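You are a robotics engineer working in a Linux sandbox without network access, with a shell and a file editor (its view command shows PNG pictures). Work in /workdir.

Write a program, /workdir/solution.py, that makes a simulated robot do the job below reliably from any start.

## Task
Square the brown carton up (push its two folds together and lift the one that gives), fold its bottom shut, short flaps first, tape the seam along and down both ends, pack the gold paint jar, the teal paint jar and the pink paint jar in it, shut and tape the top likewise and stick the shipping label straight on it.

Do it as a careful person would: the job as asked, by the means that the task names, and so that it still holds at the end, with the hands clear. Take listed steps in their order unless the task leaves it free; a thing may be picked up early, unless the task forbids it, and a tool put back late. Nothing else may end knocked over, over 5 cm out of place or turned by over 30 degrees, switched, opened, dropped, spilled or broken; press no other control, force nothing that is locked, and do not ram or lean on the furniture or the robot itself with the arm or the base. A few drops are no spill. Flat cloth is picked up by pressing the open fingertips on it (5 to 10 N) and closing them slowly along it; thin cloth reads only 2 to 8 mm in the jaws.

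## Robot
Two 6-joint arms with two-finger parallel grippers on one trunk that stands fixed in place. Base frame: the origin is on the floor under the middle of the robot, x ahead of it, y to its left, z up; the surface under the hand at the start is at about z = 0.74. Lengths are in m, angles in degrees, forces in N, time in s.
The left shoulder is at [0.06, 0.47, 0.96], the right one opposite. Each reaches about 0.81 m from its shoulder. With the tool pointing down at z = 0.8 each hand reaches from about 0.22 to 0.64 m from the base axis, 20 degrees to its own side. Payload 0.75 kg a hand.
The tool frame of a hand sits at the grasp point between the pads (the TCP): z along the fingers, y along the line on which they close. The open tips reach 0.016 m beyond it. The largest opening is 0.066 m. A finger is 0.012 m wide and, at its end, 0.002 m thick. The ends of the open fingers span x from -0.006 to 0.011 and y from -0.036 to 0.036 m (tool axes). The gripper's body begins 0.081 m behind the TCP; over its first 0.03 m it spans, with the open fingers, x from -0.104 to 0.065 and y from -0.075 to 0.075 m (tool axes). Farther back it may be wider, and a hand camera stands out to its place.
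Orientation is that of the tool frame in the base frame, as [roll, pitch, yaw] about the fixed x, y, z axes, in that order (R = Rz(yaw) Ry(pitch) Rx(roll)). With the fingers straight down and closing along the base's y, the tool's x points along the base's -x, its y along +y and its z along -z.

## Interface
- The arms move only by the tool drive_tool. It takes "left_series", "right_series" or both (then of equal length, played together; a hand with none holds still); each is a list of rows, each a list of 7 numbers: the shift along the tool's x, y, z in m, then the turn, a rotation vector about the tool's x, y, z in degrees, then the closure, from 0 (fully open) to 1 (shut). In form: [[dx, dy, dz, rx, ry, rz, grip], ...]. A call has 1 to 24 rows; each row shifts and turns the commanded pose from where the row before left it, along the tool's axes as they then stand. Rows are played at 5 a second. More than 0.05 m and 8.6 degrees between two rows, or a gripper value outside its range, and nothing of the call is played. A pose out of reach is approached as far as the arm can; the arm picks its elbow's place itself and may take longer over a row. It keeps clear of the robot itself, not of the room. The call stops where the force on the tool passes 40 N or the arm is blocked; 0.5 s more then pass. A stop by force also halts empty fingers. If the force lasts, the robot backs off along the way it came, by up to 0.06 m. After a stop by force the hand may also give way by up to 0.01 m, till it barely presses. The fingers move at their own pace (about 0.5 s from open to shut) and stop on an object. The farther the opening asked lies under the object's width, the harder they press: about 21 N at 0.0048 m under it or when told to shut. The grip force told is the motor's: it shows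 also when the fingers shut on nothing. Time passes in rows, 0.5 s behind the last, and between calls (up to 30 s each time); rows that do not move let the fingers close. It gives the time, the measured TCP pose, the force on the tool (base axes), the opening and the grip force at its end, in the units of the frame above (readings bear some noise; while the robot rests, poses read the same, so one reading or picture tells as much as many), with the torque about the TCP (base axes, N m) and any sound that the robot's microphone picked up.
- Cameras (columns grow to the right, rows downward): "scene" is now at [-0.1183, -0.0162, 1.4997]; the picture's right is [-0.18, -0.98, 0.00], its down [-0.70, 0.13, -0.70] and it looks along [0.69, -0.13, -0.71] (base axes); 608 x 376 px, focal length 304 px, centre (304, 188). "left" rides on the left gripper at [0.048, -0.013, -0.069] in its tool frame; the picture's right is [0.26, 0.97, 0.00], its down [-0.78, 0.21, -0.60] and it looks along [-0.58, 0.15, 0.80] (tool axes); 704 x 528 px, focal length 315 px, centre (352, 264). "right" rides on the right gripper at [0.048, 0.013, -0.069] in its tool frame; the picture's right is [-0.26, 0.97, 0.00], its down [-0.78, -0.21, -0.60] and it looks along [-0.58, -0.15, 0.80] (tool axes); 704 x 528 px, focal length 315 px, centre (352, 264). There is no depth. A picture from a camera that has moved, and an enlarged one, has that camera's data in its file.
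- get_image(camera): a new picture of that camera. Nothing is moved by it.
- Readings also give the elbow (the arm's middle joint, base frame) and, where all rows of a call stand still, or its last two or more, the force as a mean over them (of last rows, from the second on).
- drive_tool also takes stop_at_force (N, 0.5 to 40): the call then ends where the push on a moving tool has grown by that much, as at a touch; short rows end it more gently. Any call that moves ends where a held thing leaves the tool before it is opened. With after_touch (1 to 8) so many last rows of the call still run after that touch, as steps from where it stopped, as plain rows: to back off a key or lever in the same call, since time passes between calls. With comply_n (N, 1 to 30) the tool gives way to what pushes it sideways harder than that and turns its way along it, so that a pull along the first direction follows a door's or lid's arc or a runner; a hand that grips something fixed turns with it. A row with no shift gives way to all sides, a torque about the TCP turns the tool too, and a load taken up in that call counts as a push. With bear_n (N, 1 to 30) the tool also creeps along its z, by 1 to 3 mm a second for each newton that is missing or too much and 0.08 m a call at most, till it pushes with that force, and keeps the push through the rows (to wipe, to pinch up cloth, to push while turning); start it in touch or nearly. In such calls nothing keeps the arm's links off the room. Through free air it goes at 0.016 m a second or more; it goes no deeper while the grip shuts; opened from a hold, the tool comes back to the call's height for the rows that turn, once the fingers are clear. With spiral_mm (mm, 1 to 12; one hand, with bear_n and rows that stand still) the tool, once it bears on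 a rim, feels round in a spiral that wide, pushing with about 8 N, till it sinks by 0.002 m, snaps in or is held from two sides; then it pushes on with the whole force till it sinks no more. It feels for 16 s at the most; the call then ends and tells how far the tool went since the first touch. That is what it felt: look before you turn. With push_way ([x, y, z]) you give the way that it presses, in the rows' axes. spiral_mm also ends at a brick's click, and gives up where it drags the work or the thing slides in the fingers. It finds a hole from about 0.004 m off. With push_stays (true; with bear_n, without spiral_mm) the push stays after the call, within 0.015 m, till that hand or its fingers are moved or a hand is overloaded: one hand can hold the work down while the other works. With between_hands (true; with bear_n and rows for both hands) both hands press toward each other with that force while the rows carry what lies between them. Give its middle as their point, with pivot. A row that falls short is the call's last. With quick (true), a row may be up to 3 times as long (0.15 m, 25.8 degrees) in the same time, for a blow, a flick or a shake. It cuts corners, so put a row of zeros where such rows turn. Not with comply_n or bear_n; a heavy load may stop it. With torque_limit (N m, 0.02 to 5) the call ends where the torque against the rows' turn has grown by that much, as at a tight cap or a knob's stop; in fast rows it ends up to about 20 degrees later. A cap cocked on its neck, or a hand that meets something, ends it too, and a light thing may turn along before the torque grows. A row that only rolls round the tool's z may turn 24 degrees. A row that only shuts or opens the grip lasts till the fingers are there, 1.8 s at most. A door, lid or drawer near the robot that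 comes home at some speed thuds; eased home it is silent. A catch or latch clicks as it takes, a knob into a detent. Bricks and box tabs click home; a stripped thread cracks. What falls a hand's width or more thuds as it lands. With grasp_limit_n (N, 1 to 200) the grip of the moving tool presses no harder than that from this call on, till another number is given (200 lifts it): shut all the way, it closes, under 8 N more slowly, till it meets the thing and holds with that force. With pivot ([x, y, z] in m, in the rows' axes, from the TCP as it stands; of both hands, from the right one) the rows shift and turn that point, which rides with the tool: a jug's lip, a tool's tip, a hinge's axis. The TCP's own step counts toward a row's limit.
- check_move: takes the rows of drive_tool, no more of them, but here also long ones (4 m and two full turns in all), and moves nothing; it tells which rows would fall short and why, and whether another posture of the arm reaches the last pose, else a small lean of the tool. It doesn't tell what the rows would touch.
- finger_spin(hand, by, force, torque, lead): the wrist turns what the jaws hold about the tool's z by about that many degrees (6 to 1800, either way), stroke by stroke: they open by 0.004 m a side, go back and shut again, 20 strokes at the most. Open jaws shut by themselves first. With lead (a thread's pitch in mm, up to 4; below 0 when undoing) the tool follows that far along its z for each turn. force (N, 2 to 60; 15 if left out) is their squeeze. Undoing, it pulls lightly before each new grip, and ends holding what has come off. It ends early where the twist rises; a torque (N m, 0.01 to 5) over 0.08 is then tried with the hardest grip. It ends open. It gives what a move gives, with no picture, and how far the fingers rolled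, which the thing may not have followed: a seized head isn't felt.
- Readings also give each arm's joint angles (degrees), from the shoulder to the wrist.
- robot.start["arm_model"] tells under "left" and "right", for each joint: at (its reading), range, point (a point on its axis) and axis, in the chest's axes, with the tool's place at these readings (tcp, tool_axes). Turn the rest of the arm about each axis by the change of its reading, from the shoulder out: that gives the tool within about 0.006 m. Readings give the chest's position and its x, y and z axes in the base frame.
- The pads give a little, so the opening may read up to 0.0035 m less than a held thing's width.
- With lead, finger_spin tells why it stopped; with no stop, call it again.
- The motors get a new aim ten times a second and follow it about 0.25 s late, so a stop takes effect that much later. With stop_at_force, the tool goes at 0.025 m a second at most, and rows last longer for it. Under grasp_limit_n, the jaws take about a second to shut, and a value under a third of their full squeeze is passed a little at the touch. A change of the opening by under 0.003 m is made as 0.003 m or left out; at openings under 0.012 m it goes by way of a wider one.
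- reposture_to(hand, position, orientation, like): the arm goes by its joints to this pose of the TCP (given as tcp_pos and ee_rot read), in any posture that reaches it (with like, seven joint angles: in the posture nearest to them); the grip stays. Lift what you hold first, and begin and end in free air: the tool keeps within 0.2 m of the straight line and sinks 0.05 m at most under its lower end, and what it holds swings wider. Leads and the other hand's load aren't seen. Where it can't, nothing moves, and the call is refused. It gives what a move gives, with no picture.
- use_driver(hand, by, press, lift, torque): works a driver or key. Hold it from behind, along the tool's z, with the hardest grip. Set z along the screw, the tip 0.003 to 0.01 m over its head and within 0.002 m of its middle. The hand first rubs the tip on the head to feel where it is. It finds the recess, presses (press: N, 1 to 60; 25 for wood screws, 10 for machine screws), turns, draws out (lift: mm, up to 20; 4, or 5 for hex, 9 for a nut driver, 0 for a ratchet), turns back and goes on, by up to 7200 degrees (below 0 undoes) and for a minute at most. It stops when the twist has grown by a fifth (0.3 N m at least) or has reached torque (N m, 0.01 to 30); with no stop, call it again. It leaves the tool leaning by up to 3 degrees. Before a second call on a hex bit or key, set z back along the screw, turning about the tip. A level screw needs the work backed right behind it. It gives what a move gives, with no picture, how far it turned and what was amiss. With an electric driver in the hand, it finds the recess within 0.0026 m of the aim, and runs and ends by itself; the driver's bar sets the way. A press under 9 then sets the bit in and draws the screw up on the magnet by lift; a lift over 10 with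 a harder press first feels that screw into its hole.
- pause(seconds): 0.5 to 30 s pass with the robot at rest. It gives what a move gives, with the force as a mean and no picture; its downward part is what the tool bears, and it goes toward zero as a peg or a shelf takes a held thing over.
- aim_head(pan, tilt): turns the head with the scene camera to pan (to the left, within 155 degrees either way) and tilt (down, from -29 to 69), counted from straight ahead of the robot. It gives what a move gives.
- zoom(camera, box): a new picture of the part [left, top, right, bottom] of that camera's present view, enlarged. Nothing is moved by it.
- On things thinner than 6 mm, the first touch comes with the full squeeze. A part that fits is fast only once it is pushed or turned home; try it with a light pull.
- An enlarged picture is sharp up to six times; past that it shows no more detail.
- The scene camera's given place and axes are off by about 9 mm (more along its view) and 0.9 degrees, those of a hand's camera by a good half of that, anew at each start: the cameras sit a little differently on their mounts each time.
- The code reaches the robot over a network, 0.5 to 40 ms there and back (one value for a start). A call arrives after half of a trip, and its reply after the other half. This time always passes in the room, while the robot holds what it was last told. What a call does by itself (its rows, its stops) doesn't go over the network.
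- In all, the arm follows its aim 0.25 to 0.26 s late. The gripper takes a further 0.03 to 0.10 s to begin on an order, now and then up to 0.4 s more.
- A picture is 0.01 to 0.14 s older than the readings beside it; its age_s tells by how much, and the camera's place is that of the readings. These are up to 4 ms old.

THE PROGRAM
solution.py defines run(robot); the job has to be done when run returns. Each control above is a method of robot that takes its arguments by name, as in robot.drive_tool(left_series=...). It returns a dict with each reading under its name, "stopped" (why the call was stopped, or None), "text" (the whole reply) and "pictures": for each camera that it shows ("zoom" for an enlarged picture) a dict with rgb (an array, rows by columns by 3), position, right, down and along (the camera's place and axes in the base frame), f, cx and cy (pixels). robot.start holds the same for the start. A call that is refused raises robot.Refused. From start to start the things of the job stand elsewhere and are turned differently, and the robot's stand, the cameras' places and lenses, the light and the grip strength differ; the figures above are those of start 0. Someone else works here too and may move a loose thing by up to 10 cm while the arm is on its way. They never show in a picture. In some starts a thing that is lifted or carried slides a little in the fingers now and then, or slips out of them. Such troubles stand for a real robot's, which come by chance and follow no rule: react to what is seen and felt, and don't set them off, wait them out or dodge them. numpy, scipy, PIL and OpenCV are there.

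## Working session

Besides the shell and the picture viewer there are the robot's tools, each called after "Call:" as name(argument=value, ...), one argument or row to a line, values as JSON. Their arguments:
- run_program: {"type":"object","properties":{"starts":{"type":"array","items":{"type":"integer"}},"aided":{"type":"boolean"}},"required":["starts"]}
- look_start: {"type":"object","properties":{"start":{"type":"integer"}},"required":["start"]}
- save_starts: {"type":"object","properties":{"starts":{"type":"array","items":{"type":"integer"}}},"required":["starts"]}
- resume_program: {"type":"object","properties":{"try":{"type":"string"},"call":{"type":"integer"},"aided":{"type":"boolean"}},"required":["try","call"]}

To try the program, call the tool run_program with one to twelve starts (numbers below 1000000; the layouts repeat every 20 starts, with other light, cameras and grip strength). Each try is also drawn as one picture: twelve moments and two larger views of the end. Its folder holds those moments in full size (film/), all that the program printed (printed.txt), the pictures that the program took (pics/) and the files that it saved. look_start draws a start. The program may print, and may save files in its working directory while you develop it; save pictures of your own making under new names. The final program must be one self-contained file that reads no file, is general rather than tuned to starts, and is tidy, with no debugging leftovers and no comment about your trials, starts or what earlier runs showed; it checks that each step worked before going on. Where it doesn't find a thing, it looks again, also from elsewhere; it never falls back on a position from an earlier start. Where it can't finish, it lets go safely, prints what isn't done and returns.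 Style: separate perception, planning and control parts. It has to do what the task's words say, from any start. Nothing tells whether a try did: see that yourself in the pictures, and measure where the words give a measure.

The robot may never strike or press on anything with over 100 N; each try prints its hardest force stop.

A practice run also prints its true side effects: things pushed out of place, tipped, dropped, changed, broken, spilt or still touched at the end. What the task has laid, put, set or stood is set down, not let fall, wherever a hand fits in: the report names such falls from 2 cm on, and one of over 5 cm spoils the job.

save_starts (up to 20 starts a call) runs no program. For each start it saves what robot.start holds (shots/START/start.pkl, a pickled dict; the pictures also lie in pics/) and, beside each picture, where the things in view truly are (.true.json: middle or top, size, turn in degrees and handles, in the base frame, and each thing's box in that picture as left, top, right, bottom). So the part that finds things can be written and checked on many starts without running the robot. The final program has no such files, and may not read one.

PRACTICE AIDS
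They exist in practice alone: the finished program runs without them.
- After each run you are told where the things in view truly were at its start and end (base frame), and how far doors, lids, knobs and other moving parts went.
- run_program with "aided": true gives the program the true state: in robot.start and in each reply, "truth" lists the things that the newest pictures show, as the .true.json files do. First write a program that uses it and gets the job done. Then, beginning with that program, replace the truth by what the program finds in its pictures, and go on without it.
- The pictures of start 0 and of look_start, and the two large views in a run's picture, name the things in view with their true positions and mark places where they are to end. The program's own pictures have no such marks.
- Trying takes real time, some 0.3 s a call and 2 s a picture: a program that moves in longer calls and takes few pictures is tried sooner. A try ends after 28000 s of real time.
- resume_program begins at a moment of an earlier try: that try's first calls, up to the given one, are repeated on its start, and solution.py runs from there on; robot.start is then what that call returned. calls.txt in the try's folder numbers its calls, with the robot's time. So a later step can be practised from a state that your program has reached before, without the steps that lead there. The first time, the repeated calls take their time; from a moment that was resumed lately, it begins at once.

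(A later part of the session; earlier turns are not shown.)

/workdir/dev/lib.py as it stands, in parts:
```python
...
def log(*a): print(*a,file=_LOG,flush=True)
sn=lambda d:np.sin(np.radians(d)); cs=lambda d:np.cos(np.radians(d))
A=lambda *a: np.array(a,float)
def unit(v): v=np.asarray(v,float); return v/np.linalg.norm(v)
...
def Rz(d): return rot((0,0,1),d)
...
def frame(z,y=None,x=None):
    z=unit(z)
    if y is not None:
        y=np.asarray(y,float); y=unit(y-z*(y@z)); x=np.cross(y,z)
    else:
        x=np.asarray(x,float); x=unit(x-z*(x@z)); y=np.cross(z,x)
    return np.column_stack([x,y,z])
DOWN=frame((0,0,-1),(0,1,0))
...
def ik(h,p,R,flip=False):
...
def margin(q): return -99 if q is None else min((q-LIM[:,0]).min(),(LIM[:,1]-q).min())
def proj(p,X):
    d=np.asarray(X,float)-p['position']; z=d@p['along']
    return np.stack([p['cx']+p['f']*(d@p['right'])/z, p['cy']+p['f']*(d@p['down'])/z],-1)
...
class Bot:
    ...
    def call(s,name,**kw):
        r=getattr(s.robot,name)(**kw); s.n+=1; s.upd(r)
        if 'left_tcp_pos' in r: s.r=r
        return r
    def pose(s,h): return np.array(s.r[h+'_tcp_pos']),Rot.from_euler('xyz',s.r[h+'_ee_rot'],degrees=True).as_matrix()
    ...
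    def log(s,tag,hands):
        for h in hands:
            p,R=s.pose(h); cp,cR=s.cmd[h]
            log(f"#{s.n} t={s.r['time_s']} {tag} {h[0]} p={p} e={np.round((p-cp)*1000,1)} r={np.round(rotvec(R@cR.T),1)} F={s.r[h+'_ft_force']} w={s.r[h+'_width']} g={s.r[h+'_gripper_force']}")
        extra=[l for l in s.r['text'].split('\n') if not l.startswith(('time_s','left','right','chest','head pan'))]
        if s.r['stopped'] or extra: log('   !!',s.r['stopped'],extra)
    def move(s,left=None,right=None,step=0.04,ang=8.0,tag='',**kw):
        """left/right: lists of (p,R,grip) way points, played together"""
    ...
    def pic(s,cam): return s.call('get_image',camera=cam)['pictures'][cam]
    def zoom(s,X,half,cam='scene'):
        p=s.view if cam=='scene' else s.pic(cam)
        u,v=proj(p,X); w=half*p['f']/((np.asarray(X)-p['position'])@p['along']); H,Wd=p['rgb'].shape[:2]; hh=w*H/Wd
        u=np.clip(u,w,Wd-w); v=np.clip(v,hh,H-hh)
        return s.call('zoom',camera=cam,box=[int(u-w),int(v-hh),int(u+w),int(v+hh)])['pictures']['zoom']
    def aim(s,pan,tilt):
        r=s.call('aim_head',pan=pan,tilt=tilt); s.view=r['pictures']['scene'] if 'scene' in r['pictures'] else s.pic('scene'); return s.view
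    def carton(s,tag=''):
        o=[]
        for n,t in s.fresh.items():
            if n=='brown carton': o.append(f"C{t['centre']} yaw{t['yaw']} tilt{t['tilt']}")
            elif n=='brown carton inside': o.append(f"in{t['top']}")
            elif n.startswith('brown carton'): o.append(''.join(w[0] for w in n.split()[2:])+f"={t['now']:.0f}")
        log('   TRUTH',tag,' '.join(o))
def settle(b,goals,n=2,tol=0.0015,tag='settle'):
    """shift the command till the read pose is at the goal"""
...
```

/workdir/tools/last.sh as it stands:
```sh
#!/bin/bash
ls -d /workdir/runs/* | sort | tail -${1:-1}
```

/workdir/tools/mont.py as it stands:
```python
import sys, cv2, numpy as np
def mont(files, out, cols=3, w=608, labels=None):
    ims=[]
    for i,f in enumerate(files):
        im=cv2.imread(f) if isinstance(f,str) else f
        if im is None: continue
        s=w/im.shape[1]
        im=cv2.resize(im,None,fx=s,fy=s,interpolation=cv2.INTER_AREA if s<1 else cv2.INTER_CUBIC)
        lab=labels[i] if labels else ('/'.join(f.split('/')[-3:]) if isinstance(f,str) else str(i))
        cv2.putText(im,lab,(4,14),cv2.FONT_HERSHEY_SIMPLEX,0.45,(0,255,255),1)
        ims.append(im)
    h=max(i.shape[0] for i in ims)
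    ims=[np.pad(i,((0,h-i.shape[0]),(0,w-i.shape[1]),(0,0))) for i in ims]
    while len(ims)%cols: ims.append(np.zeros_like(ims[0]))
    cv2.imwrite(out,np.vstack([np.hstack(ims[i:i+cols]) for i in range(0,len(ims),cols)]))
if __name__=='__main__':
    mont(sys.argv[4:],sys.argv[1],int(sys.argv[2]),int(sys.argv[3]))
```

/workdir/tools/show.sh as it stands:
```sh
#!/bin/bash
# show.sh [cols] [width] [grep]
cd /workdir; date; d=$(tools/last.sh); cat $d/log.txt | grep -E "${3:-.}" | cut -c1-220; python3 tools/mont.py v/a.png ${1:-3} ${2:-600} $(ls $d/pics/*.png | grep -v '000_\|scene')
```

View /workdir/v/a.png

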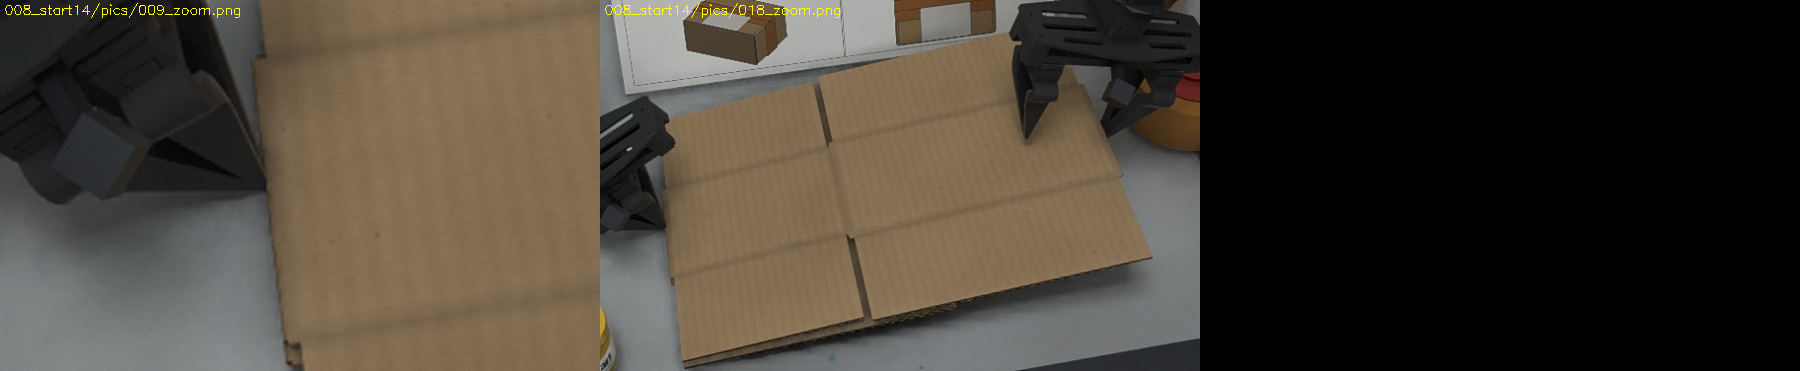

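```bash
cd /workdir
cat > dev/x.py <<'E'
def run(robot):
    b=Bot(robot)
    c=b.T['brown carton']; C=np.array(c['centre']); Y=Rz(c['yaw']+90)
    P=lambda x,y,z: A(C[0]-.02,C[1],0.74)+Y@A(x,y,z)
    b.aim(-10,50)
    RL=Y@frame((0,-sn(40),-cs(40)),x=(-1,0,0))
    RR=Y@frame((0,sn(33),-cs(33)),x=(-1,0,0))
    tl=lambda p:p-RL@A(0.002,0,0.016)
    tr=lambda p:p-RR@A(0.002,0,0.016)
    b.move(left=(tl(P(0.025,.128,0.12)),RL,1),right=(tr(P(0,-.275,0.12)),RR,1))
    b.move(left=(tl(P(0.025,.128,0.02)),RL,1),right=(tr(P(0,-.275,0.02)),RR,1),step=0.02)
    b.move(left=(tl(P(0.02,.128,-0.02)),RL,1),right=(tr(P(0,-.275,-0.012)),RR,1),step=0.005)
    z0=b.pose('right')[0][2]-tr(P(0,0,0))[2]; log('z0',z0)
    b.move(left=(tl(P(0.005,.102,-0.016)),RL,1),step=0.005)
    for z in (0.003,0.005,0.007,0.009,0.011):
        b.move(right=(tr(P(0,-.275,z0+z+0.02)),RR,1),step=0.01)
        b.move(right=(tr(P(0,-.275,z0+z-0.003)),RR,1),step=0.005)
        settle(b,{'right':(tr(P(0,-.275,z0+z)),RR)},1)
        p=b.cmd['right'][0]
        b.move(right=(p+A(0,.038,0.003),RR,1),step=0.005); b.carton(f'push {z}')
        b.zoom(P(0,-.26,0.0),0.05)
        b.move(right=(p+A(0,.044,0.025),RR,1),step=0.005); b.carton(f'lift {z}')
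        if b.T['brown carton left wall']['now']>3: break
        b.move(right=[(p+A(0,.038,0.0),RR,1),(p+A(0,0,0.0),RR,1)],step=0.01)
    b.zoom(P(0,-.075,0.03),0.25)
E
cat dev/lib.py dev/x.py > solution.py
```

```text
(no output)
```

Call:
run_program(
  starts=[14],
  aided=true,
)

```text
start 14: the program ran to its end; ended at 17 s after 13 calls; force stops 1, the hardest at 40 N; side effects: order carton is still touched; order label feed is still touched; order label is still touched; order carton right is still touched; picture: runs/009_start14/film.png
truly, at the start (base frame, m): brown carton middle [0.378, -0.125, 0.742], turned -90.0 degrees; gold paint jar middle [0.285, 0.065, 0.772], turned -83.0 degrees; brown carton inside top [0.336, -0.125, 0.818], turned -90.0 degrees; teal paint jar middle [0.323, 0.197, 0.772], turned 6.0 degrees; pink paint jar middle [0.405, 0.152, 0.772], turned 20.0 degrees; shipping label middle [0.52, 0.13, 0.815], turned -90.0 degrees; brown carton left bottom flap middle [0.296, -0.09, 0.748], turned to 0.0 degrees (shut 90.0, open 0.0); brown carton front bottom flap middle [0.292, -0.125, 0.742], turned to 0.0 degrees (shut 90.0, open 0.0); brown carton left wall middle [0.378, -0.09, 0.748], turned to 2.0 degrees (shut 90.0, open 0.0); brown carton back bottom flap middle [0.292, -0.275, 0.751], turned to 0.0 degrees (shut 90.0, open 0.0); brown carton back wall middle [0.378, -0.275, 0.751], turned to 178.0 degrees (shut 90.0, open 0.0); label feeder middle [0.546, 0.13, 0.777], turned -90.0 degrees; purple t-shirt middle [0.349, 0.353, 0.761], its own corners (two of the hem, then the upper outer ends) [[0.306, 0.345, 0.745], [0.292, 0.372, 0.742], [0.335, 0.308, 0.741], [0.292, 0.426, 0.741]], the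 middle of its top edge [0.388, 0.342, 0.746], 27% lying open; brown carton left top flap middle [0.46, -0.09, 0.748], turned to 0.0 degrees (shut 90.0, open 0.0); brown carton front top flap middle [0.464, -0.125, 0.742], turned to 0.0 degrees (shut 90.0, open 0.0); brown carton back top flap middle [0.464, -0.275, 0.751], turned to 0.0 degrees (shut 90.0, open 0.0)
truly, at the end (base frame, m): brown carton middle [0.382, -0.126, 0.742], turned -89.0 degrees; gold paint jar middle [0.285, 0.065, 0.772], turned -83.0 degrees; brown carton inside top [0.34, -0.127, 0.818], turned -89.0 degrees; teal paint jar middle [0.323, 0.197, 0.772], turned 6.0 degrees; pink paint jar middle [0.405, 0.155, 0.772], turned 23.0 degrees; shipping label middle [0.52, 0.13, 0.815], turned -90.0 degrees; brown carton left wall middle [0.381, -0.089, 0.756], turned to 8.3 degrees (shut 90.0, open 0.0); brown carton right wall middle [0.386, -0.31, 0.753], turned to 8.3 degrees (shut 90.0, open 0.0); brown carton right bottom flap middle [0.304, -0.312, 0.753], turned to 0.0 degrees (shut 90.0, open 0.0); brown carton left top flap middle [0.464, -0.088, 0.756], turned to 0.0 degrees (shut 90.0, open 0.0); brown carton back wall middle [0.386, -0.274, 0.767], turned to 171.7 degrees (shut 90.0, open 0.0); brown carton left bottom flap middle [0.299, -0.091, 0.756], turned to 0.0 degrees (shut 90.0, open 0.0); red tape gun middle [0.409, -0.506, 0.769], turned 10.0 degrees; brown carton back bottom flap middle [0.299, -0.276, 0.767], turned to 0.0 degrees (shut 90.0, open 0.0); brown carton front top flap middle [0.468, -0.123, 0.742], turned to 0.1 degrees (shut 90.0, open 0.0); brown carton front bottom flap middle [0.296, -0.128, 0.742], turned to 0.1 degrees (shut 90.0, open 0.0)
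truly, parts that move: brown carton left bottom flap turns from 90 (shut) to 0 (open) degrees: 0 at the start, 0 to 0 on the way, 0 at the end; brown carton front bottom flap turns from 90 (shut) to 0 (open) degrees: 0 at the start, 0 to 0.1 on the way, 0.1 at the end; brown carton left wall turns from 90 (shut) to 0 (open) degrees: 2 at the start, 2 to 8.3 on the way, 8.3 at the end; brown carton back bottom flap turns from 90 (shut) to 0 (open) degrees: 0 at the start, 0 to 0 on the way, 0 at the end; brown carton back wall turns from 90 (shut) to 0 (open) degrees: 178 at the start, 171.7 to 178 on the way, 171.7 at the end; brown carton left top flap turns from 90 (shut) to 0 (open) degrees: 0 at the start, 0 to 0 on the way, 0 at the end; brown carton front top flap turns from 90 (shut) to 0 (open) degrees: 0 at the start, 0 to 0.1 on the way, 0.1 at the end; brown carton back top flap turns from 90 (shut) to 0 (open) degrees: 0 at the start, 0 to 0 on the way, 0 at the end
```

```bash
/workdir/tools/show.sh 3 500 | cut -c1-130
```

```text
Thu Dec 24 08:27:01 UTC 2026
#3 t=3.4  l p=[0.384  0.0115 0.8796] e=[-1.  -1.8  7.3] r=[-0.2 -0.6 -0.6] F=[0.3, 0.0, 3.1] w=0.0 g=24.4
#3 t=3.4  r p=[ 0.3615 -0.4054  0.8776] e=[1.5 3.3 4.2] r=[ 0.4 -1.   0.3] F=[1.3, 0.0, 3.8] w=0.0 g=24.2
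#4 t=4.9  l p=[0.3856 0.0108 0.7808] e=[ 0.6 -2.5  8.5] r=[-0.6 -0.3 -0.3] F=[-3.2, 3.5, 6.1] w=0.0 g=23.9
#4 t=4.9  r p=[ 0.3629 -0.4055  0.777 ] e=[2.9 3.2 3.6] r=[ 1.  -0.6 -0.1] F=[0.0, -1.3, 4.3] w=0.0 g=23.9
#5 t=7.2  l p=[0.3841 0.0058 0.7517] e=[ 4.1 -7.5 19.4] r=[-1.5 -2.3 -1.4] F=[-8.1, 6.4, 17.0] w=0.0 g=23.6
#5 t=7.2  r p=[ 0.3603 -0.4047  0.7509] e=[0.3 4.  9.5] r=[ 1.2 -0.8  0.2] F=[-12.1, -6.9, 26.5] w=0.0 g=24.7
z0 -0.002518729087126803
#6 t=9.2  l p=[ 0.3711 -0.0109  0.7453] e=[6.1 1.8 9. ] r=[-0.7 -0.2  0.5] F=[-4.3, 11.1, 9.7] w=0.0 g=23.7
#7 t=10.5  r p=[ 0.3591 -0.4051  0.7671] e=[-0.9  3.6 -6.8] r=[ 1.   0.5 -0.2] F=[7.8, -1.9, -8.4] w=0.0 g=24.5
#8 t=12.0  r p=[ 0.3605 -0.4059  0.7533] e=[0.5 2.8 2.4] r=[ 0.7 -0.6  0.1] F=[-2.9, -2.8, 4.1] w=0.0 g=24.0
#9 t=12.7 settle r p=[ 0.3582 -0.4062  0.7526] e=[-1.3  5.3  1.1] r=[ 1.  -0.1 -0.2] F=[-6.0, 0.4, 3.0] w=0.0 g=24.1
#10 t=15.0  r p=[ 0.3656 -0.4019  0.752 ] e=[  6.1 -28.4  -2.5] r=[-1.  -1.  -2.1] F=[2.3, -2.2, 2.6] w=0.0 g=0.0
   !! stopped in row 8 (right hand): the force on the tool passed its limit at 40 N (the readings are from after the stop); the co
   TRUTH push 0.003 C[0.381, -0.128, 0.742] yaw-88.0 tilt0 in[0.339, -0.129, 0.819] lw=2 ltf=0 bw=178 lbf=0 bbf=0 ftf=0 fbf=0 btf=
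#12 t=17.3  r p=[ 0.3662 -0.3968  0.769 ] e=[  6.7 -29.3  -7.5] r=[-2.  -0.6 -2.5] F=[0.8, -36.3, -4.2] w=0.0 g=0.0
   !! None ['stops so far: 1, the hardest at 40 N']
   TRUTH lift 0.003 C[0.382, -0.126, 0.742] yaw-89.0 tilt0 in[0.34, -0.127, 0.818] lw=8 ltf=0 bw=172 lbf=0 bbf=0 ftf=0 fbf=0 btf=0
```

View /workdir/v/a.png

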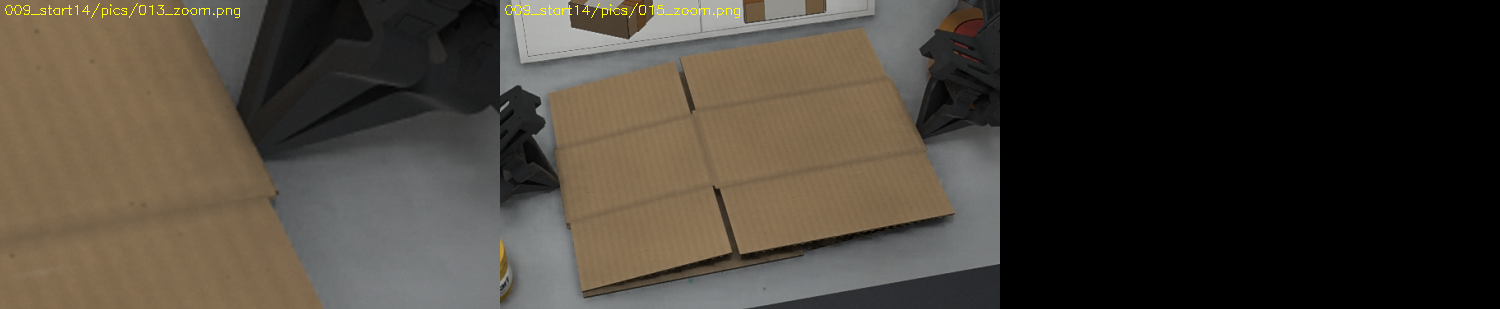

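```bash
cd /workdir; grep '!!' runs/009_start14/log.txt; cat runs/009_start14/calls.txt | tail -4; cat > dev/x.py <<'E'
def run(robot):
    b=Bot(robot); b.grip={'left':1,'right':1}
    b.aim(-10,50); log(list(b.fresh))
    C=A(0.382,-0.126,0); Y=Rz(1)
    P=lambda x,y,z: A(C[0]-.02,C[1],0.74)+Y@A(x,y,z)
    RR=Y@frame((0,sn(33),-cs(33)),x=(-1,0,0))
    tr=lambda p:p-RR@A(0.002,0,0.016)
    b.cmd['right']=(A(.3595,-.3675,.7765),RR)
    def arc(a,r=0.15,out=0.0): return tr(P(0,-.11-r*cs(a)-out*sn(a),r*sn(a)-out*cs(a)))
    b.move(right=[(arc(a,0.14),RR) for a in (15,20,25,30)],step=0.005); b.carton('30')
    a0=30
    for a1 in (60,90,105,120):
        b.move(right=[(arc(a,0.135),RR) for a in np.arange(a0+5,a1+1,5)],step=0.015)
        b.zoom(P(0,-.0,0.07),0.25); b.carton(f'at {a1}')
        a0=a1
        if a1>=60:
            b.move(right=[(arc(a,0.135),RR) for a in np.arange(a1-5,a1-46,-5)],step=0.015); a0=a1-45
            b.carton('back'); b.call('pause',seconds=10); b.carton('later')
E
cat dev/lib.py dev/x.py > solution.py
```

```text
   !! stopped in row 8 (right hand): the force on the tool passed its limit at 40 N (the readings are from after the stop); the commanded pose is now the measured one ['stops so far: 1, the hardest at 40 N', 'stopped in row 8 (right hand): the force on the tool passed its limit at 40 N (the readings are from after the stop); the commanded pose is now the measured one']
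   !! None ['stops so far: 1, the hardest at 40 N']
10 15.0 s drive_tool
11 15.0 s zoom
12 17.3 s drive_tool
13 17.3 s zoom
```

Call:
resume_program(
  try="runs/009_start14",
  call=12,
  aided=true,
)

```text
start 14: the program ran to its end; ended at 84 s after 19 calls; force stops 4, the hardest at 45 N; side effects: order carton right is still touched; order label feed is still touched; order carton left is still touched; picture: runs/010_start14/film.png
truly, at the start (base frame, m): brown carton middle [0.378, -0.125, 0.742], turned -90.0 degrees; gold paint jar middle [0.285, 0.065, 0.772], turned -83.0 degrees; brown carton inside top [0.336, -0.125, 0.818], turned -90.0 degrees; teal paint jar middle [0.323, 0.197, 0.772], turned 6.0 degrees; pink paint jar middle [0.405, 0.152, 0.772], turned 20.0 degrees; shipping label middle [0.52, 0.13, 0.815], turned -90.0 degrees; brown carton left bottom flap middle [0.296, -0.09, 0.748], turned to 0.0 degrees (shut 90.0, open 0.0); brown carton front bottom flap middle [0.292, -0.125, 0.742], turned to 0.0 degrees (shut 90.0, open 0.0); brown carton left wall middle [0.378, -0.09, 0.748], turned to 2.0 degrees (shut 90.0, open 0.0); brown carton back bottom flap middle [0.292, -0.275, 0.751], turned to 0.0 degrees (shut 90.0, open 0.0); brown carton back wall middle [0.378, -0.275, 0.751], turned to 178.0 degrees (shut 90.0, open 0.0); label feeder middle [0.546, 0.13, 0.777], turned -90.0 degrees; purple t-shirt middle [0.349, 0.353, 0.761], its own corners (two of the hem, then the upper outer ends) [[0.306, 0.345, 0.745], [0.292, 0.372, 0.742], [0.335, 0.308, 0.741], [0.292, 0.426, 0.741]], the middle of its top edge [0.388, 0.342, 0.746], 27% lying open; brown carton left top flap middle [0.46, -0.09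, 0.748], turned to 0.0 degrees (shut 90.0, open 0.0); brown carton front top flap middle [0.464, -0.125, 0.742], turned to 0.0 degrees (shut 90.0, open 0.0); brown carton back top flap middle [0.464, -0.275, 0.751], turned to 0.0 degrees (shut 90.0, open 0.0)
truly, at the end (base frame, m): brown carton middle [0.397, -0.12, 0.742], turned -91.0 degrees; gold paint jar middle [0.285, 0.065, 0.772], turned -83.0 degrees; brown carton inside top [0.355, -0.119, 0.818], turned -91.0 degrees; teal paint jar middle [0.323, 0.197, 0.772], turned 6.0 degrees; pink paint jar middle [0.406, 0.158, 0.772], turned 26.0 degrees; shipping label middle [0.54, 0.147, 0.815], turned -91.0 degrees; brown carton right wall middle [0.396, -0.222, 0.818], turned to 97.5 degrees (shut 90.0, open 0.0); brown carton left wall middle [0.398, 0.002, 0.818], turned to 97.5 degrees (shut 90.0, open 0.0); brown carton right bottom flap middle [0.313, -0.221, 0.818], turned to -0.0 degrees (shut 90.0, open 0.0); brown carton left top flap middle [0.481, 0.001, 0.818], turned to 0.0 degrees (shut 90.0, open 0.0); brown carton left bottom flap middle [0.316, 0.003, 0.818], turned to 0.0 degrees (shut 90.0, open 0.0); brown carton right top flap middle [0.478, -0.223, 0.818], turned to -0.0 degrees (shut 90.0, open 0.0); brown carton back wall middle [0.397, -0.1, 0.894], turned to 82.5 degrees (shut 90.0, open 0.0); brown carton back bottom flap middle [0.311, -0.099, 0.894], turned to 0.0 degrees (shut 90.0, open 0.0); brown carton front top flap middle [0.483, -0.121, 0.743], turned to 1.3 degrees (shut 90.0, open 0.0); brown carton front bottom flap middle [0.311, -0.119, 0.742], turned to 0.3 degrees (shut 90.0, open 0.0)
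truly, parts that move: brown carton left bottom flap turns from 90 (shut) to 0 (open) degrees: 0 at the start, 0 to 0 on the way, 0 at the end; brown carton front bottom flap turns from 90 (shut) to 0 (open) degrees: 0 at the start, 0 to 0.3 on the way, 0.3 at the end; brown carton left wall turns from 90 (shut) to 0 (open) degrees: 2 at the start, 2 to 98.2 on the way, 97.5 at the end; brown carton back bottom flap turns from 90 (shut) to 0 (open) degrees: 0 at the start, 0 to 0 on the way, 0 at the end; brown carton back wall turns from 90 (shut) to 0 (open) degrees: 178 at the start, 81.8 to 178 on the way, 82.5 at the end; brown carton left top flap turns from 90 (shut) to 0 (open) degrees: 0 at the start, 0 to 0 on the way, 0 at the end; brown carton front top flap turns from 90 (shut) to 0 (open) degrees: 0 at the start, 0 to 1.3 on the way, 1.3 at the end; brown carton back top flap turns from 90 (shut) to 0 (open) degrees: 0 at the start, 0 to 0 on the way, 0 at the end
```

```bash
/workdir/tools/show.sh 2 500 | cut -c1-150
```

```text
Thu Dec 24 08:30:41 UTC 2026
['brown carton', 'gold paint jar', 'brown carton inside', 'teal paint jar', 'pink paint jar', 'shipping label', 'brown carton left wall', 'brown carto
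#3 t=21.7  r p=[ 0.367  -0.3812  0.8169] e=[ -1.2 -15.3  -6.5] r=[-1.   0.5 -2. ] F=[-4.0, -19.9, 0.9] w=0.0 g=0.1
   !! None ['stops so far: 1, the hardest at 40 N']
   TRUTH 30 C[0.382, -0.125, 0.742] yaw-89.0 tilt0 in[0.34, -0.126, 0.818] lw=28 rbf=0 ltf=0 lbf=0 bw=152 bbf=0 ftf=0 fbf=0 btf=0
#4 t=23.4  r p=[ 0.3646 -0.3165  0.8611] e=[-2.6 -4.3 -9.2] r=[-0.4  1.5 -1.5] F=[-2.0, -3.5, -5.4] w=0.0 g=0.2
   !! None ['stops so far: 1, the hardest at 40 N']
   TRUTH at 60 C[0.383, -0.127, 0.742] yaw-89.0 tilt0 in[0.341, -0.128, 0.819] rw=63 lw=63 rbf=0 ltf=0 lbf=0 bw=117 rtf=-0 bbf=0 ftf=0 fbf=0
#6 t=25.8  r p=[ 0.3714 -0.3768  0.7929] e=[ 3.1 -1.8  4.5] r=[ 0.  -0.6 -1. ] F=[2.3, -2.6, 5.5] w=0.0 g=0.0
   !! None ['stops so far: 1, the hardest at 40 N']
   TRUTH back C[0.384, -0.126, 0.742] yaw-88.0 tilt0 in[0.342, -0.128, 0.819] rw=30 lw=30 rbf=0 ltf=0 lbf=0 bw=150 rtf=-0 bbf=0 ftf=0
   TRUTH later C[0.384, -0.127, 0.742] yaw-88.0 tilt0 in[0.342, -0.128, 0.819] rw=30 lw=30 rbf=0 ltf=0 lbf=0 bw=150 rtf=-0 bbf=0 ftf=0
#8 t=39.8  r p=[ 0.3651 -0.2499  0.8839] e=[-1.  -5.2 -4.5] r=[-0.5  0.9 -1.2] F=[-5.1, -3.8, -1.5] w=0.0 g=0.1
   !! None ['stops so far: 1, the hardest at 40 N']
   TRUTH at 90 C[0.382, -0.129, 0.749] yaw-89.0 tilt3 in[0.342, -0.126, 0.827] rw=89 lw=89 rbf=-0 ltf=0 lbf=0 rtf=-0 bw=91 bbf=0 ftf=0 fbf=0
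#10 t=42.1  r p=[ 0.3697 -0.3394  0.8529] e=[2.  0.7 4. ] r=[ 0.  -0.4 -0.9] F=[1.7, 0.4, 4.8] w=0.0 g=0.0
   !! None ['stops so far: 1, the hardest at 40 N']
   TRUTH back C[0.385, -0.128, 0.743] yaw-88.0 tilt0 in[0.343, -0.13, 0.82] rw=53 lw=53 rbf=-0 ltf=0 lbf=0 bw=127 rtf=-0 bbf=0 ftf=0 fbf=0
   TRUTH later C[0.384, -0.129, 0.742] yaw-88.0 tilt0 in[0.342, -0.13, 0.819] rw=53 lw=53 rbf=-0 ltf=0 lbf=0 bw=127 rtf=-0 bbf=0 ftf=0 fbf=0
#12 t=56.0  r p=[ 0.3719 -0.2389  0.878 ] e=[  6.4 -29.2  -5.8] r=[-2.7 -0.5 -0.6] F=[0.2, -3.9, 5.7] w=0.0 g=0.1
   !! stopped in row 12 (right hand): the force on the tool passed its limit at 40 N (the readings are from after the stop); the commanded pose is now
   TRUTH at 105 C[0.393, -0.128, 0.743] yaw-88.0 tilt0 in[0.351, -0.13, 0.819] rw=96 lw=96 rbf=-0 ltf=0 lbf=0 rtf=-0 bw=84 bbf=0 ftf=1 fbf=0
#14 t=58.5  r p=[ 0.3693 -0.3043  0.8739] e=[2.1 7.9 3.6] r=[ 1.  -0.2 -0.2] F=[6.7, 4.0, 3.4] w=0.0009 g=3.1
   !! None ['stops so far: 2, the hardest at 40 N']
   TRUTH back C[0.393, -0.159, 0.742] yaw-90.0 tilt0 in[0.351, -0.159, 0.818] rw=80 rbf=-0 lw=80 ltf=0 lbf=0 bw=100 rtf=-0 bbf=0 btf=0 ftf=1
   TRUTH later C[0.394, -0.161, 0.742] yaw-90.0 tilt0 in[0.352, -0.161, 0.818] rw=80 rbf=-0 lw=80 ltf=0 lbf=0 bw=100 rtf=-0 bbf=0 btf=0 ftf=1
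#16 t=71.7  r p=[ 0.3708 -0.2303  0.8777] e=[  5.9 -53.1   7.4] r=[-2.2 -0.2 -0.6] F=[5.7, 0.6, 3.9] w=0.0002 g=0.5
   !! stopped in row 11 (right hand): the force on the tool passed its limit at 40 N (the readings are from after the stop); the commanded pose is now
   TRUTH at 120 C[0.395, -0.121, 0.742] yaw-90.0 tilt0 in[0.353, -0.121, 0.818] rw=96 lw=96 rbf=-0 ltf=0 lbf=0 rtf=-0 bw=84 bbf=0 ftf=1 fbf=0
#18 t=73.0  r p=[ 0.3711 -0.2252  0.8774] e=[ 4.4 54.4 -6.4] r=[-2.5 -0.2 -1.3] F=[1.4, -2.0, 3.3] w=0.0 g=0.1
   !! stopped in row 4 (right hand): the force on the tool passed its limit at 45 N (the readings are from after the stop); the commanded pose is now 
   TRUTH back C[0.396, -0.12, 0.742] yaw-91.0 tilt0 in[0.354, -0.12, 0.819] rw=98 lw=98 rbf=-0 ltf=0 lbf=0 rtf=-0 bw=82 bbf=0 ftf=1 fbf=0
   TRUTH later C[0.397, -0.12, 0.742] yaw-91.0 tilt0 in[0.355, -0.119, 0.818] rw=98 lw=98 rbf=-0 ltf=0 lbf=0 rtf=-0 bw=82 bbf=0 ftf=1 fbf=0
```

View /workdir/v/a.png

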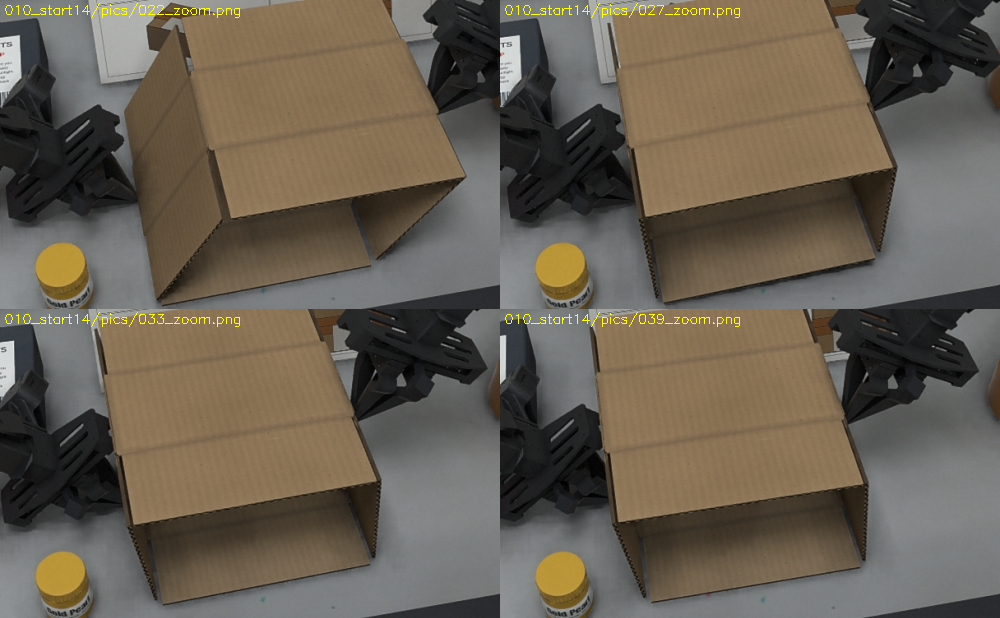

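```bash
cd /workdir
sed -i "s/if not l.startswith(('time_s'/if not l.startswith(('stop','time_s'/" dev/lib.py
cat > dev/x.py <<'E'
def campose(h,pos,look,up):
    sg=1 if h=='left' else -1
    al=unit((-0.58,0.15*sg,0.80)); ri=unit((0.26*sg,0.97,0)); ri=unit(ri-al*(ri@al)); C=np.column_stack([ri,np.cross(al,ri),al])
    a=unit(np.asarray(look)-pos); d=-np.asarray(up,float); d=unit(d-a*(d@a)); W=np.column_stack([np.cross(d,a),d,a])
    R=W@C.T
    return np.asarray(pos)-R@A(0.048,-0.013*sg,-0.069),R
def run(robot):
    b=Bot(robot)
    b.move(left=(A(.3,.35,1.1),DOWN,0),right=(A(.3,-.33,1.15),DOWN,0))
    b.aim(-35,50)
    g=b.T['red tape gun']; log(g)
    c=np.array(g['centre']); Y=Rz(g['yaw'])
    b.zoom(c,0.22); b.zoom(c+Y@A(.12,0,0.02),0.08)
    for d,l in (((0.11,0,0.2),(0.075,0,0)),((0,0,0.33),(-0.03,0,0)),((0.13,0,0.14),(0.1,0,0))):
        p,R=campose('right',c+Y@A(*d),c+Y@A(*l),Y@A(-1,0,0))
        q=ik('right',p,R); log(q,margin(q),p)
        if margin(q)<0: continue
        b.move(right=(p,R,0)); b.pic('right')
        if d[2]<0.3: b.call('zoom',camera='right',box=[220,130,480,325])
E
cat dev/lib.py dev/x.py > solution.py
```

```text
(no output)
```

Call:
run_program(
  starts=[14],
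  aided=true,
)

```text
start 14: the program ran to its end; ended at 5 s after 7 calls; force stops 0; side effects: none; picture: runs/011_start14/film.png
truly, at the start (base frame, m): brown carton middle [0.378, -0.125, 0.742], turned -90.0 degrees; gold paint jar middle [0.285, 0.065, 0.772], turned -83.0 degrees; brown carton inside top [0.336, -0.125, 0.818], turned -90.0 degrees; teal paint jar middle [0.323, 0.197, 0.772], turned 6.0 degrees; pink paint jar middle [0.405, 0.152, 0.772], turned 20.0 degrees; shipping label middle [0.52, 0.13, 0.815], turned -90.0 degrees; brown carton left bottom flap middle [0.296, -0.09, 0.748], turned to 0.0 degrees (shut 90.0, open 0.0); brown carton front bottom flap middle [0.292, -0.125, 0.742], turned to 0.0 degrees (shut 90.0, open 0.0); brown carton left wall middle [0.378, -0.09, 0.748], turned to 2.0 degrees (shut 90.0, open 0.0); brown carton back bottom flap middle [0.292, -0.275, 0.751], turned to 0.0 degrees (shut 90.0, open 0.0); brown carton back wall middle [0.378, -0.275, 0.751], turned to 178.0 degrees (shut 90.0, open 0.0); label feeder middle [0.546, 0.13, 0.777], turned -90.0 degrees; purple t-shirt middle [0.349, 0.353, 0.761], its own corners (two of the hem, then the upper outer ends) [[0.306, 0.345, 0.745], [0.292, 0.372, 0.742], [0.335, 0.308, 0.741], [0.292, 0.426, 0.741]], the middle of its top edge [0.388, 0.342, 0.746], 27% lying open; brown carton left top flap middle [0.46, -0.09, 0.748], turned to 0.0 degrees (shut 90.0, open 0.0); brown carton front top flap middle [0.464, -0.125, 0.742], turned to 0.0 degrees (shut 90.0, open 0.0); brown carton back top flap middle [0.464, -0.275, 0.751], turned to 0.0 degrees (shut 90.0, open 0.0)
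truly, at the end (base frame, m): 
truly, parts that move: brown carton left bottom flap turns from 90 (shut) to 0 (open) degrees: 0 at the start, 0 to 0 on the way, 0 at the end; brown carton front bottom flap turns from 90 (shut) to 0 (open) degrees: 0 at the start, 0 to 0 on the way, 0 at the end; brown carton left wall turns from 90 (shut) to 0 (open) degrees: 2 at the start, 2 to 2 on the way, 2 at the end; brown carton back bottom flap turns from 90 (shut) to 0 (open) degrees: 0 at the start, 0 to 0 on the way, 0 at the end; brown carton back wall turns from 90 (shut) to 0 (open) degrees: 178 at the start, 178 to 178 on the way, 178 at the end; brown carton left top flap turns from 90 (shut) to 0 (open) degrees: 0 at the start, 0 to 0 on the way, 0 at the end; brown carton front top flap turns from 90 (shut) to 0 (open) degrees: 0 at the start, 0 to 0 on the way, 0 at the end; brown carton back top flap turns from 90 (shut) to 0 (open) degrees: 0 at the start, 0 to 0 on the way, 0 at the end
```

```bash
/workdir/tools/show.sh 3 660 | cut -c1-200
```

```text
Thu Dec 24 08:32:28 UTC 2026
#1 t=1.8  l p=[0.3034 0.347  1.0972] e=[ 3.4 -3.  -2.8] r=[-0.3  0.1  0. ] F=[7.7, -4.4, 4.5] w=0.0659 g=0.1
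#1 t=1.8  r p=[ 0.3028 -0.3284  1.1458] e=[ 2.8  1.6 -4.2] r=[-0.1  0.4 -0.1] F=[5.1, 3.1, 2.0] w=0.0659 g=0.0
{'name': 'red tape gun', 'centre': [0.409, -0.506, 0.769], 'size': [0.307, 0.125, 0.058], 'yaw': 10.0, 'tilt': 0, 'foot_top_z': [0.74, 0.798], 'handles': [[0.32, -0.539, 0.769]]}
[  0.5695  58.7559  39.2859  -9.0119 127.9492 -26.8897] -1.9491938640536972 [ 0.5015 -0.4903  0.8855]
[ -1.7166  23.7066  75.4462  -9.4945 121.8768 -28.6347] 4.123201195205809 [ 0.4    -0.5082  1.0145]
#6 t=5.3  r p=[ 0.3984 -0.5066  1.0138] e=[-1.6  1.6 -0.7] r=[ 0.9 -0.4  0.1] F=[-12.0, 0.6, -3.0] w=0.0659 g=0.1
None -99 [ 0.5181 -0.4874  0.8262]
```

View /workdir/v/a.png

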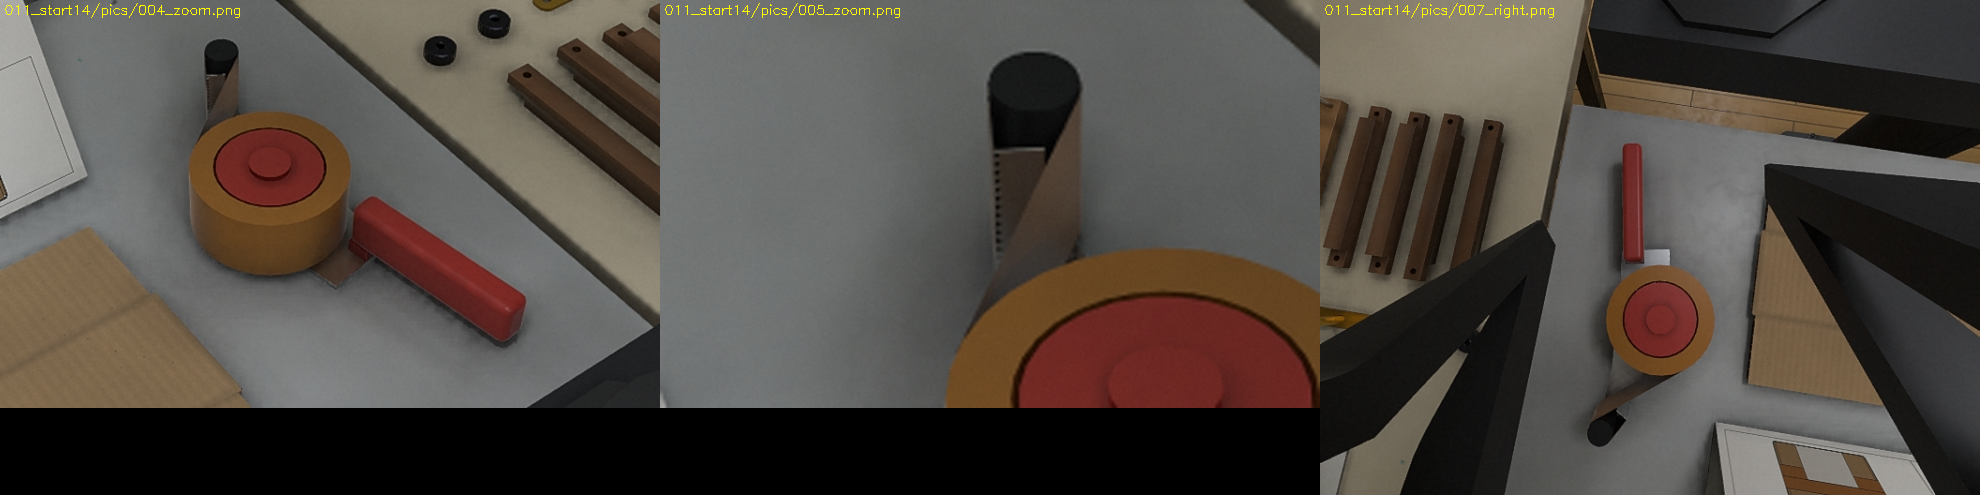

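```bash
cd /workdir; cat > tools/common.py <<'E'
import os,sys,json,glob,pickle
_cwd=os.getcwd(); os.chdir('/tmp'); exec(open('/workdir/dev/lib.py').read()); os.chdir(_cwd)
sys.path.insert(0,'/workdir/tools')
from mont import mont
def load(f):
    p={k:(np.array(v) if isinstance(v,list) else v) for k,v in json.load(open(f[:-4]+'.json')).items()}
    p['rgb']=cv2.imread(f)[:,:,::-1].copy(); return p
def rect(p,O,yaw,z,xr,yr,res,grid=0.01):
    xs=np.arange(xr[0],xr[1],res); ys=np.arange(yr[1],yr[0],-res)
    X,Y=np.meshgrid(xs,ys); P=np.stack([X,Y,0*X],-1)@Rz(yaw).T+A(O[0],O[1],z)
    uv=proj(p,P).astype(np.float32)-0.5
    im=cv2.remap(p['rgb'][:,:,::-1].copy(),uv[...,0],uv[...,1],cv2.INTER_CUBIC)
    if grid:
        for gx in np.arange(np.ceil(xr[0]/grid),xr[1]/grid):
            for gy in np.arange(np.ceil(yr[0]/grid),yr[1]/grid):
                c=(int((gx*grid-xr[0])/res),int((yr[1]-gy*grid)/res)); big=gx%5==0 and gy%5==0
                cv2.circle(im,c,2 if big else 1,(0,255,0) if big else (255,255,0),-1)
                if big: cv2.putText(im,f'{gx*grid:.2f},{gy*grid:.2f}',(c[0]+3,c[1]-3),0,0.35,(0,255,0),1)
    return im
E
python3 - <<'E'
exec(open('/workdir/tools/common.py').read())
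a=rect(load('runs/011_start14/pics/004_zoom.png'),(0.409,-0.506),10,0.794,(-.18,.18),(-.09,.09),0.0004)
b=rect(load('runs/011_start14/pics/007_right.png'),(0.409,-0.506),10,0.794,(-.18,.18),(-.09,.09),0.0004)
c=rect(load('runs/003_start17/pics/009_right.png'),(0.433,-0.465),13,0.794,(0,.18),(-.07,.02),0.0002)
d=rect(load('runs/003_start17/pics/017_right.png'),(0.433,-0.465),13,0.794,(0,.18),(-.07,.02),0.0002)
mont([a,b,c,d],'v/a.png',2,900)
E
```

```text
(no output)
```

View /workdir/v/a.png

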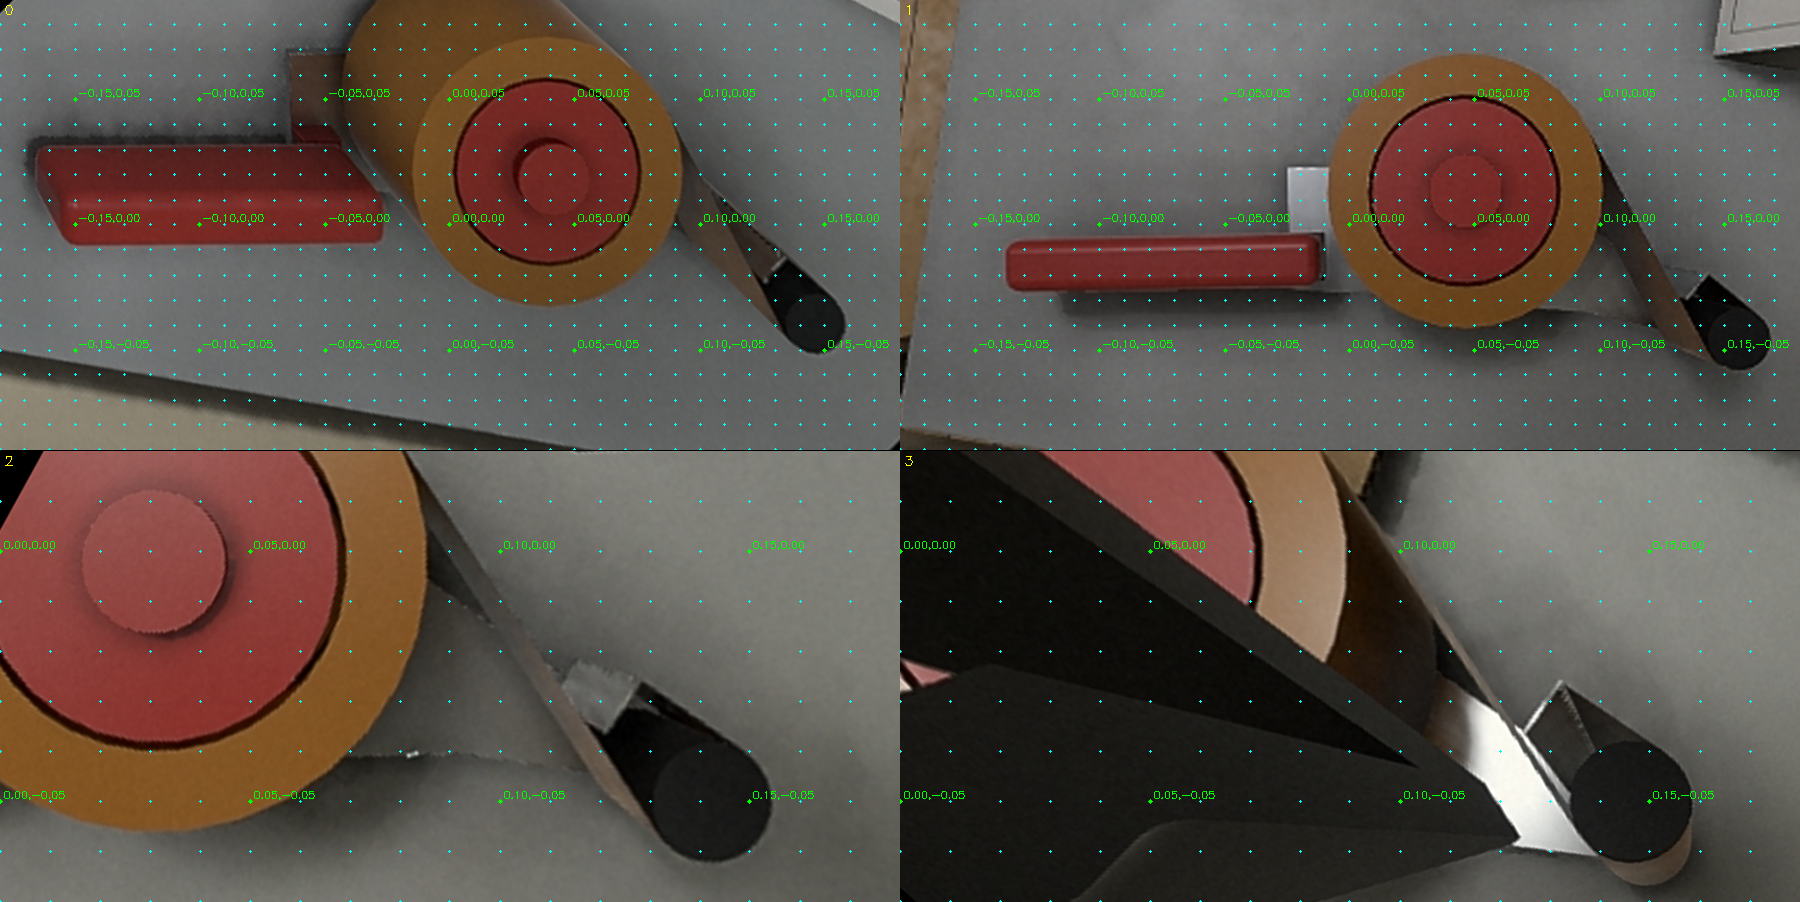

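```bash
cd /workdir
cat > dev/x.py <<'E'
def gun(b,tag=''):
    g=b.fresh.get('red tape gun')
    if g:
        p,R=b.pose('right')
        log('   GUN',tag,g['centre'],g['yaw'],g['tilt'],g['handles'],'in tool',R.T@(g['centre']-p),R.T@(g['handles'][0]-p))
    else: log('   no gun')
def run(robot):
    b=Bot(robot)
    b.move(left=(A(.3,.35,1.1),DOWN,0),right=(A(.3,-.33,1.1),DOWN,0))
    b.aim(-35,45)
    for pitch,xg in ((0,-0.066),(30,-0.06)):
        g=b.T['red tape gun']
        c=np.array(g['centre']); Y=Rz(g['yaw']); h=np.array(g['handles'][0])
        R=Y@frame((sn(pitch),0,-cs(pitch)),y=(0,1,0))
        p=c+Y@A(xg,-0.019,-0.008)
        log(ik('right',p,R))
        b.move(right=[(p+A(0,0,.15),R,0),(p+A(0,0,.06),R,0)]); settle(b,{'right':(p+A(0,0,.06),R)},1)
        b.move(right=(b.cmd['right'][0]-A(0,0,.06),R,0),step=0.02)
        b.move(right=[(None,None,1)]*3); gun(b,'grip')
        b.zoom(c,0.22)
        p0=b.cmd['right'][0]
        b.move(right=(p0+A(0,0,.04),R,1),step=0.01); gun(b,'lift')
        b.move(right=(p0+A(0,0,.1),R,1),step=0.02); gun(b,'lift')
        b.zoom(c+A(0,0,.08),0.22)
        b.call('pause',seconds=5); gun(b,'later'); b.log('',['right'])
        b.move(right=(p0,R,1),step=0.02); b.move(right=[(None,None,0)]*3); gun(b,'down')
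        b.move(right=(p0+A(0,0,.15),R,0))
E
cat dev/lib.py dev/x.py > solution.py
```

```text
(no output)
```

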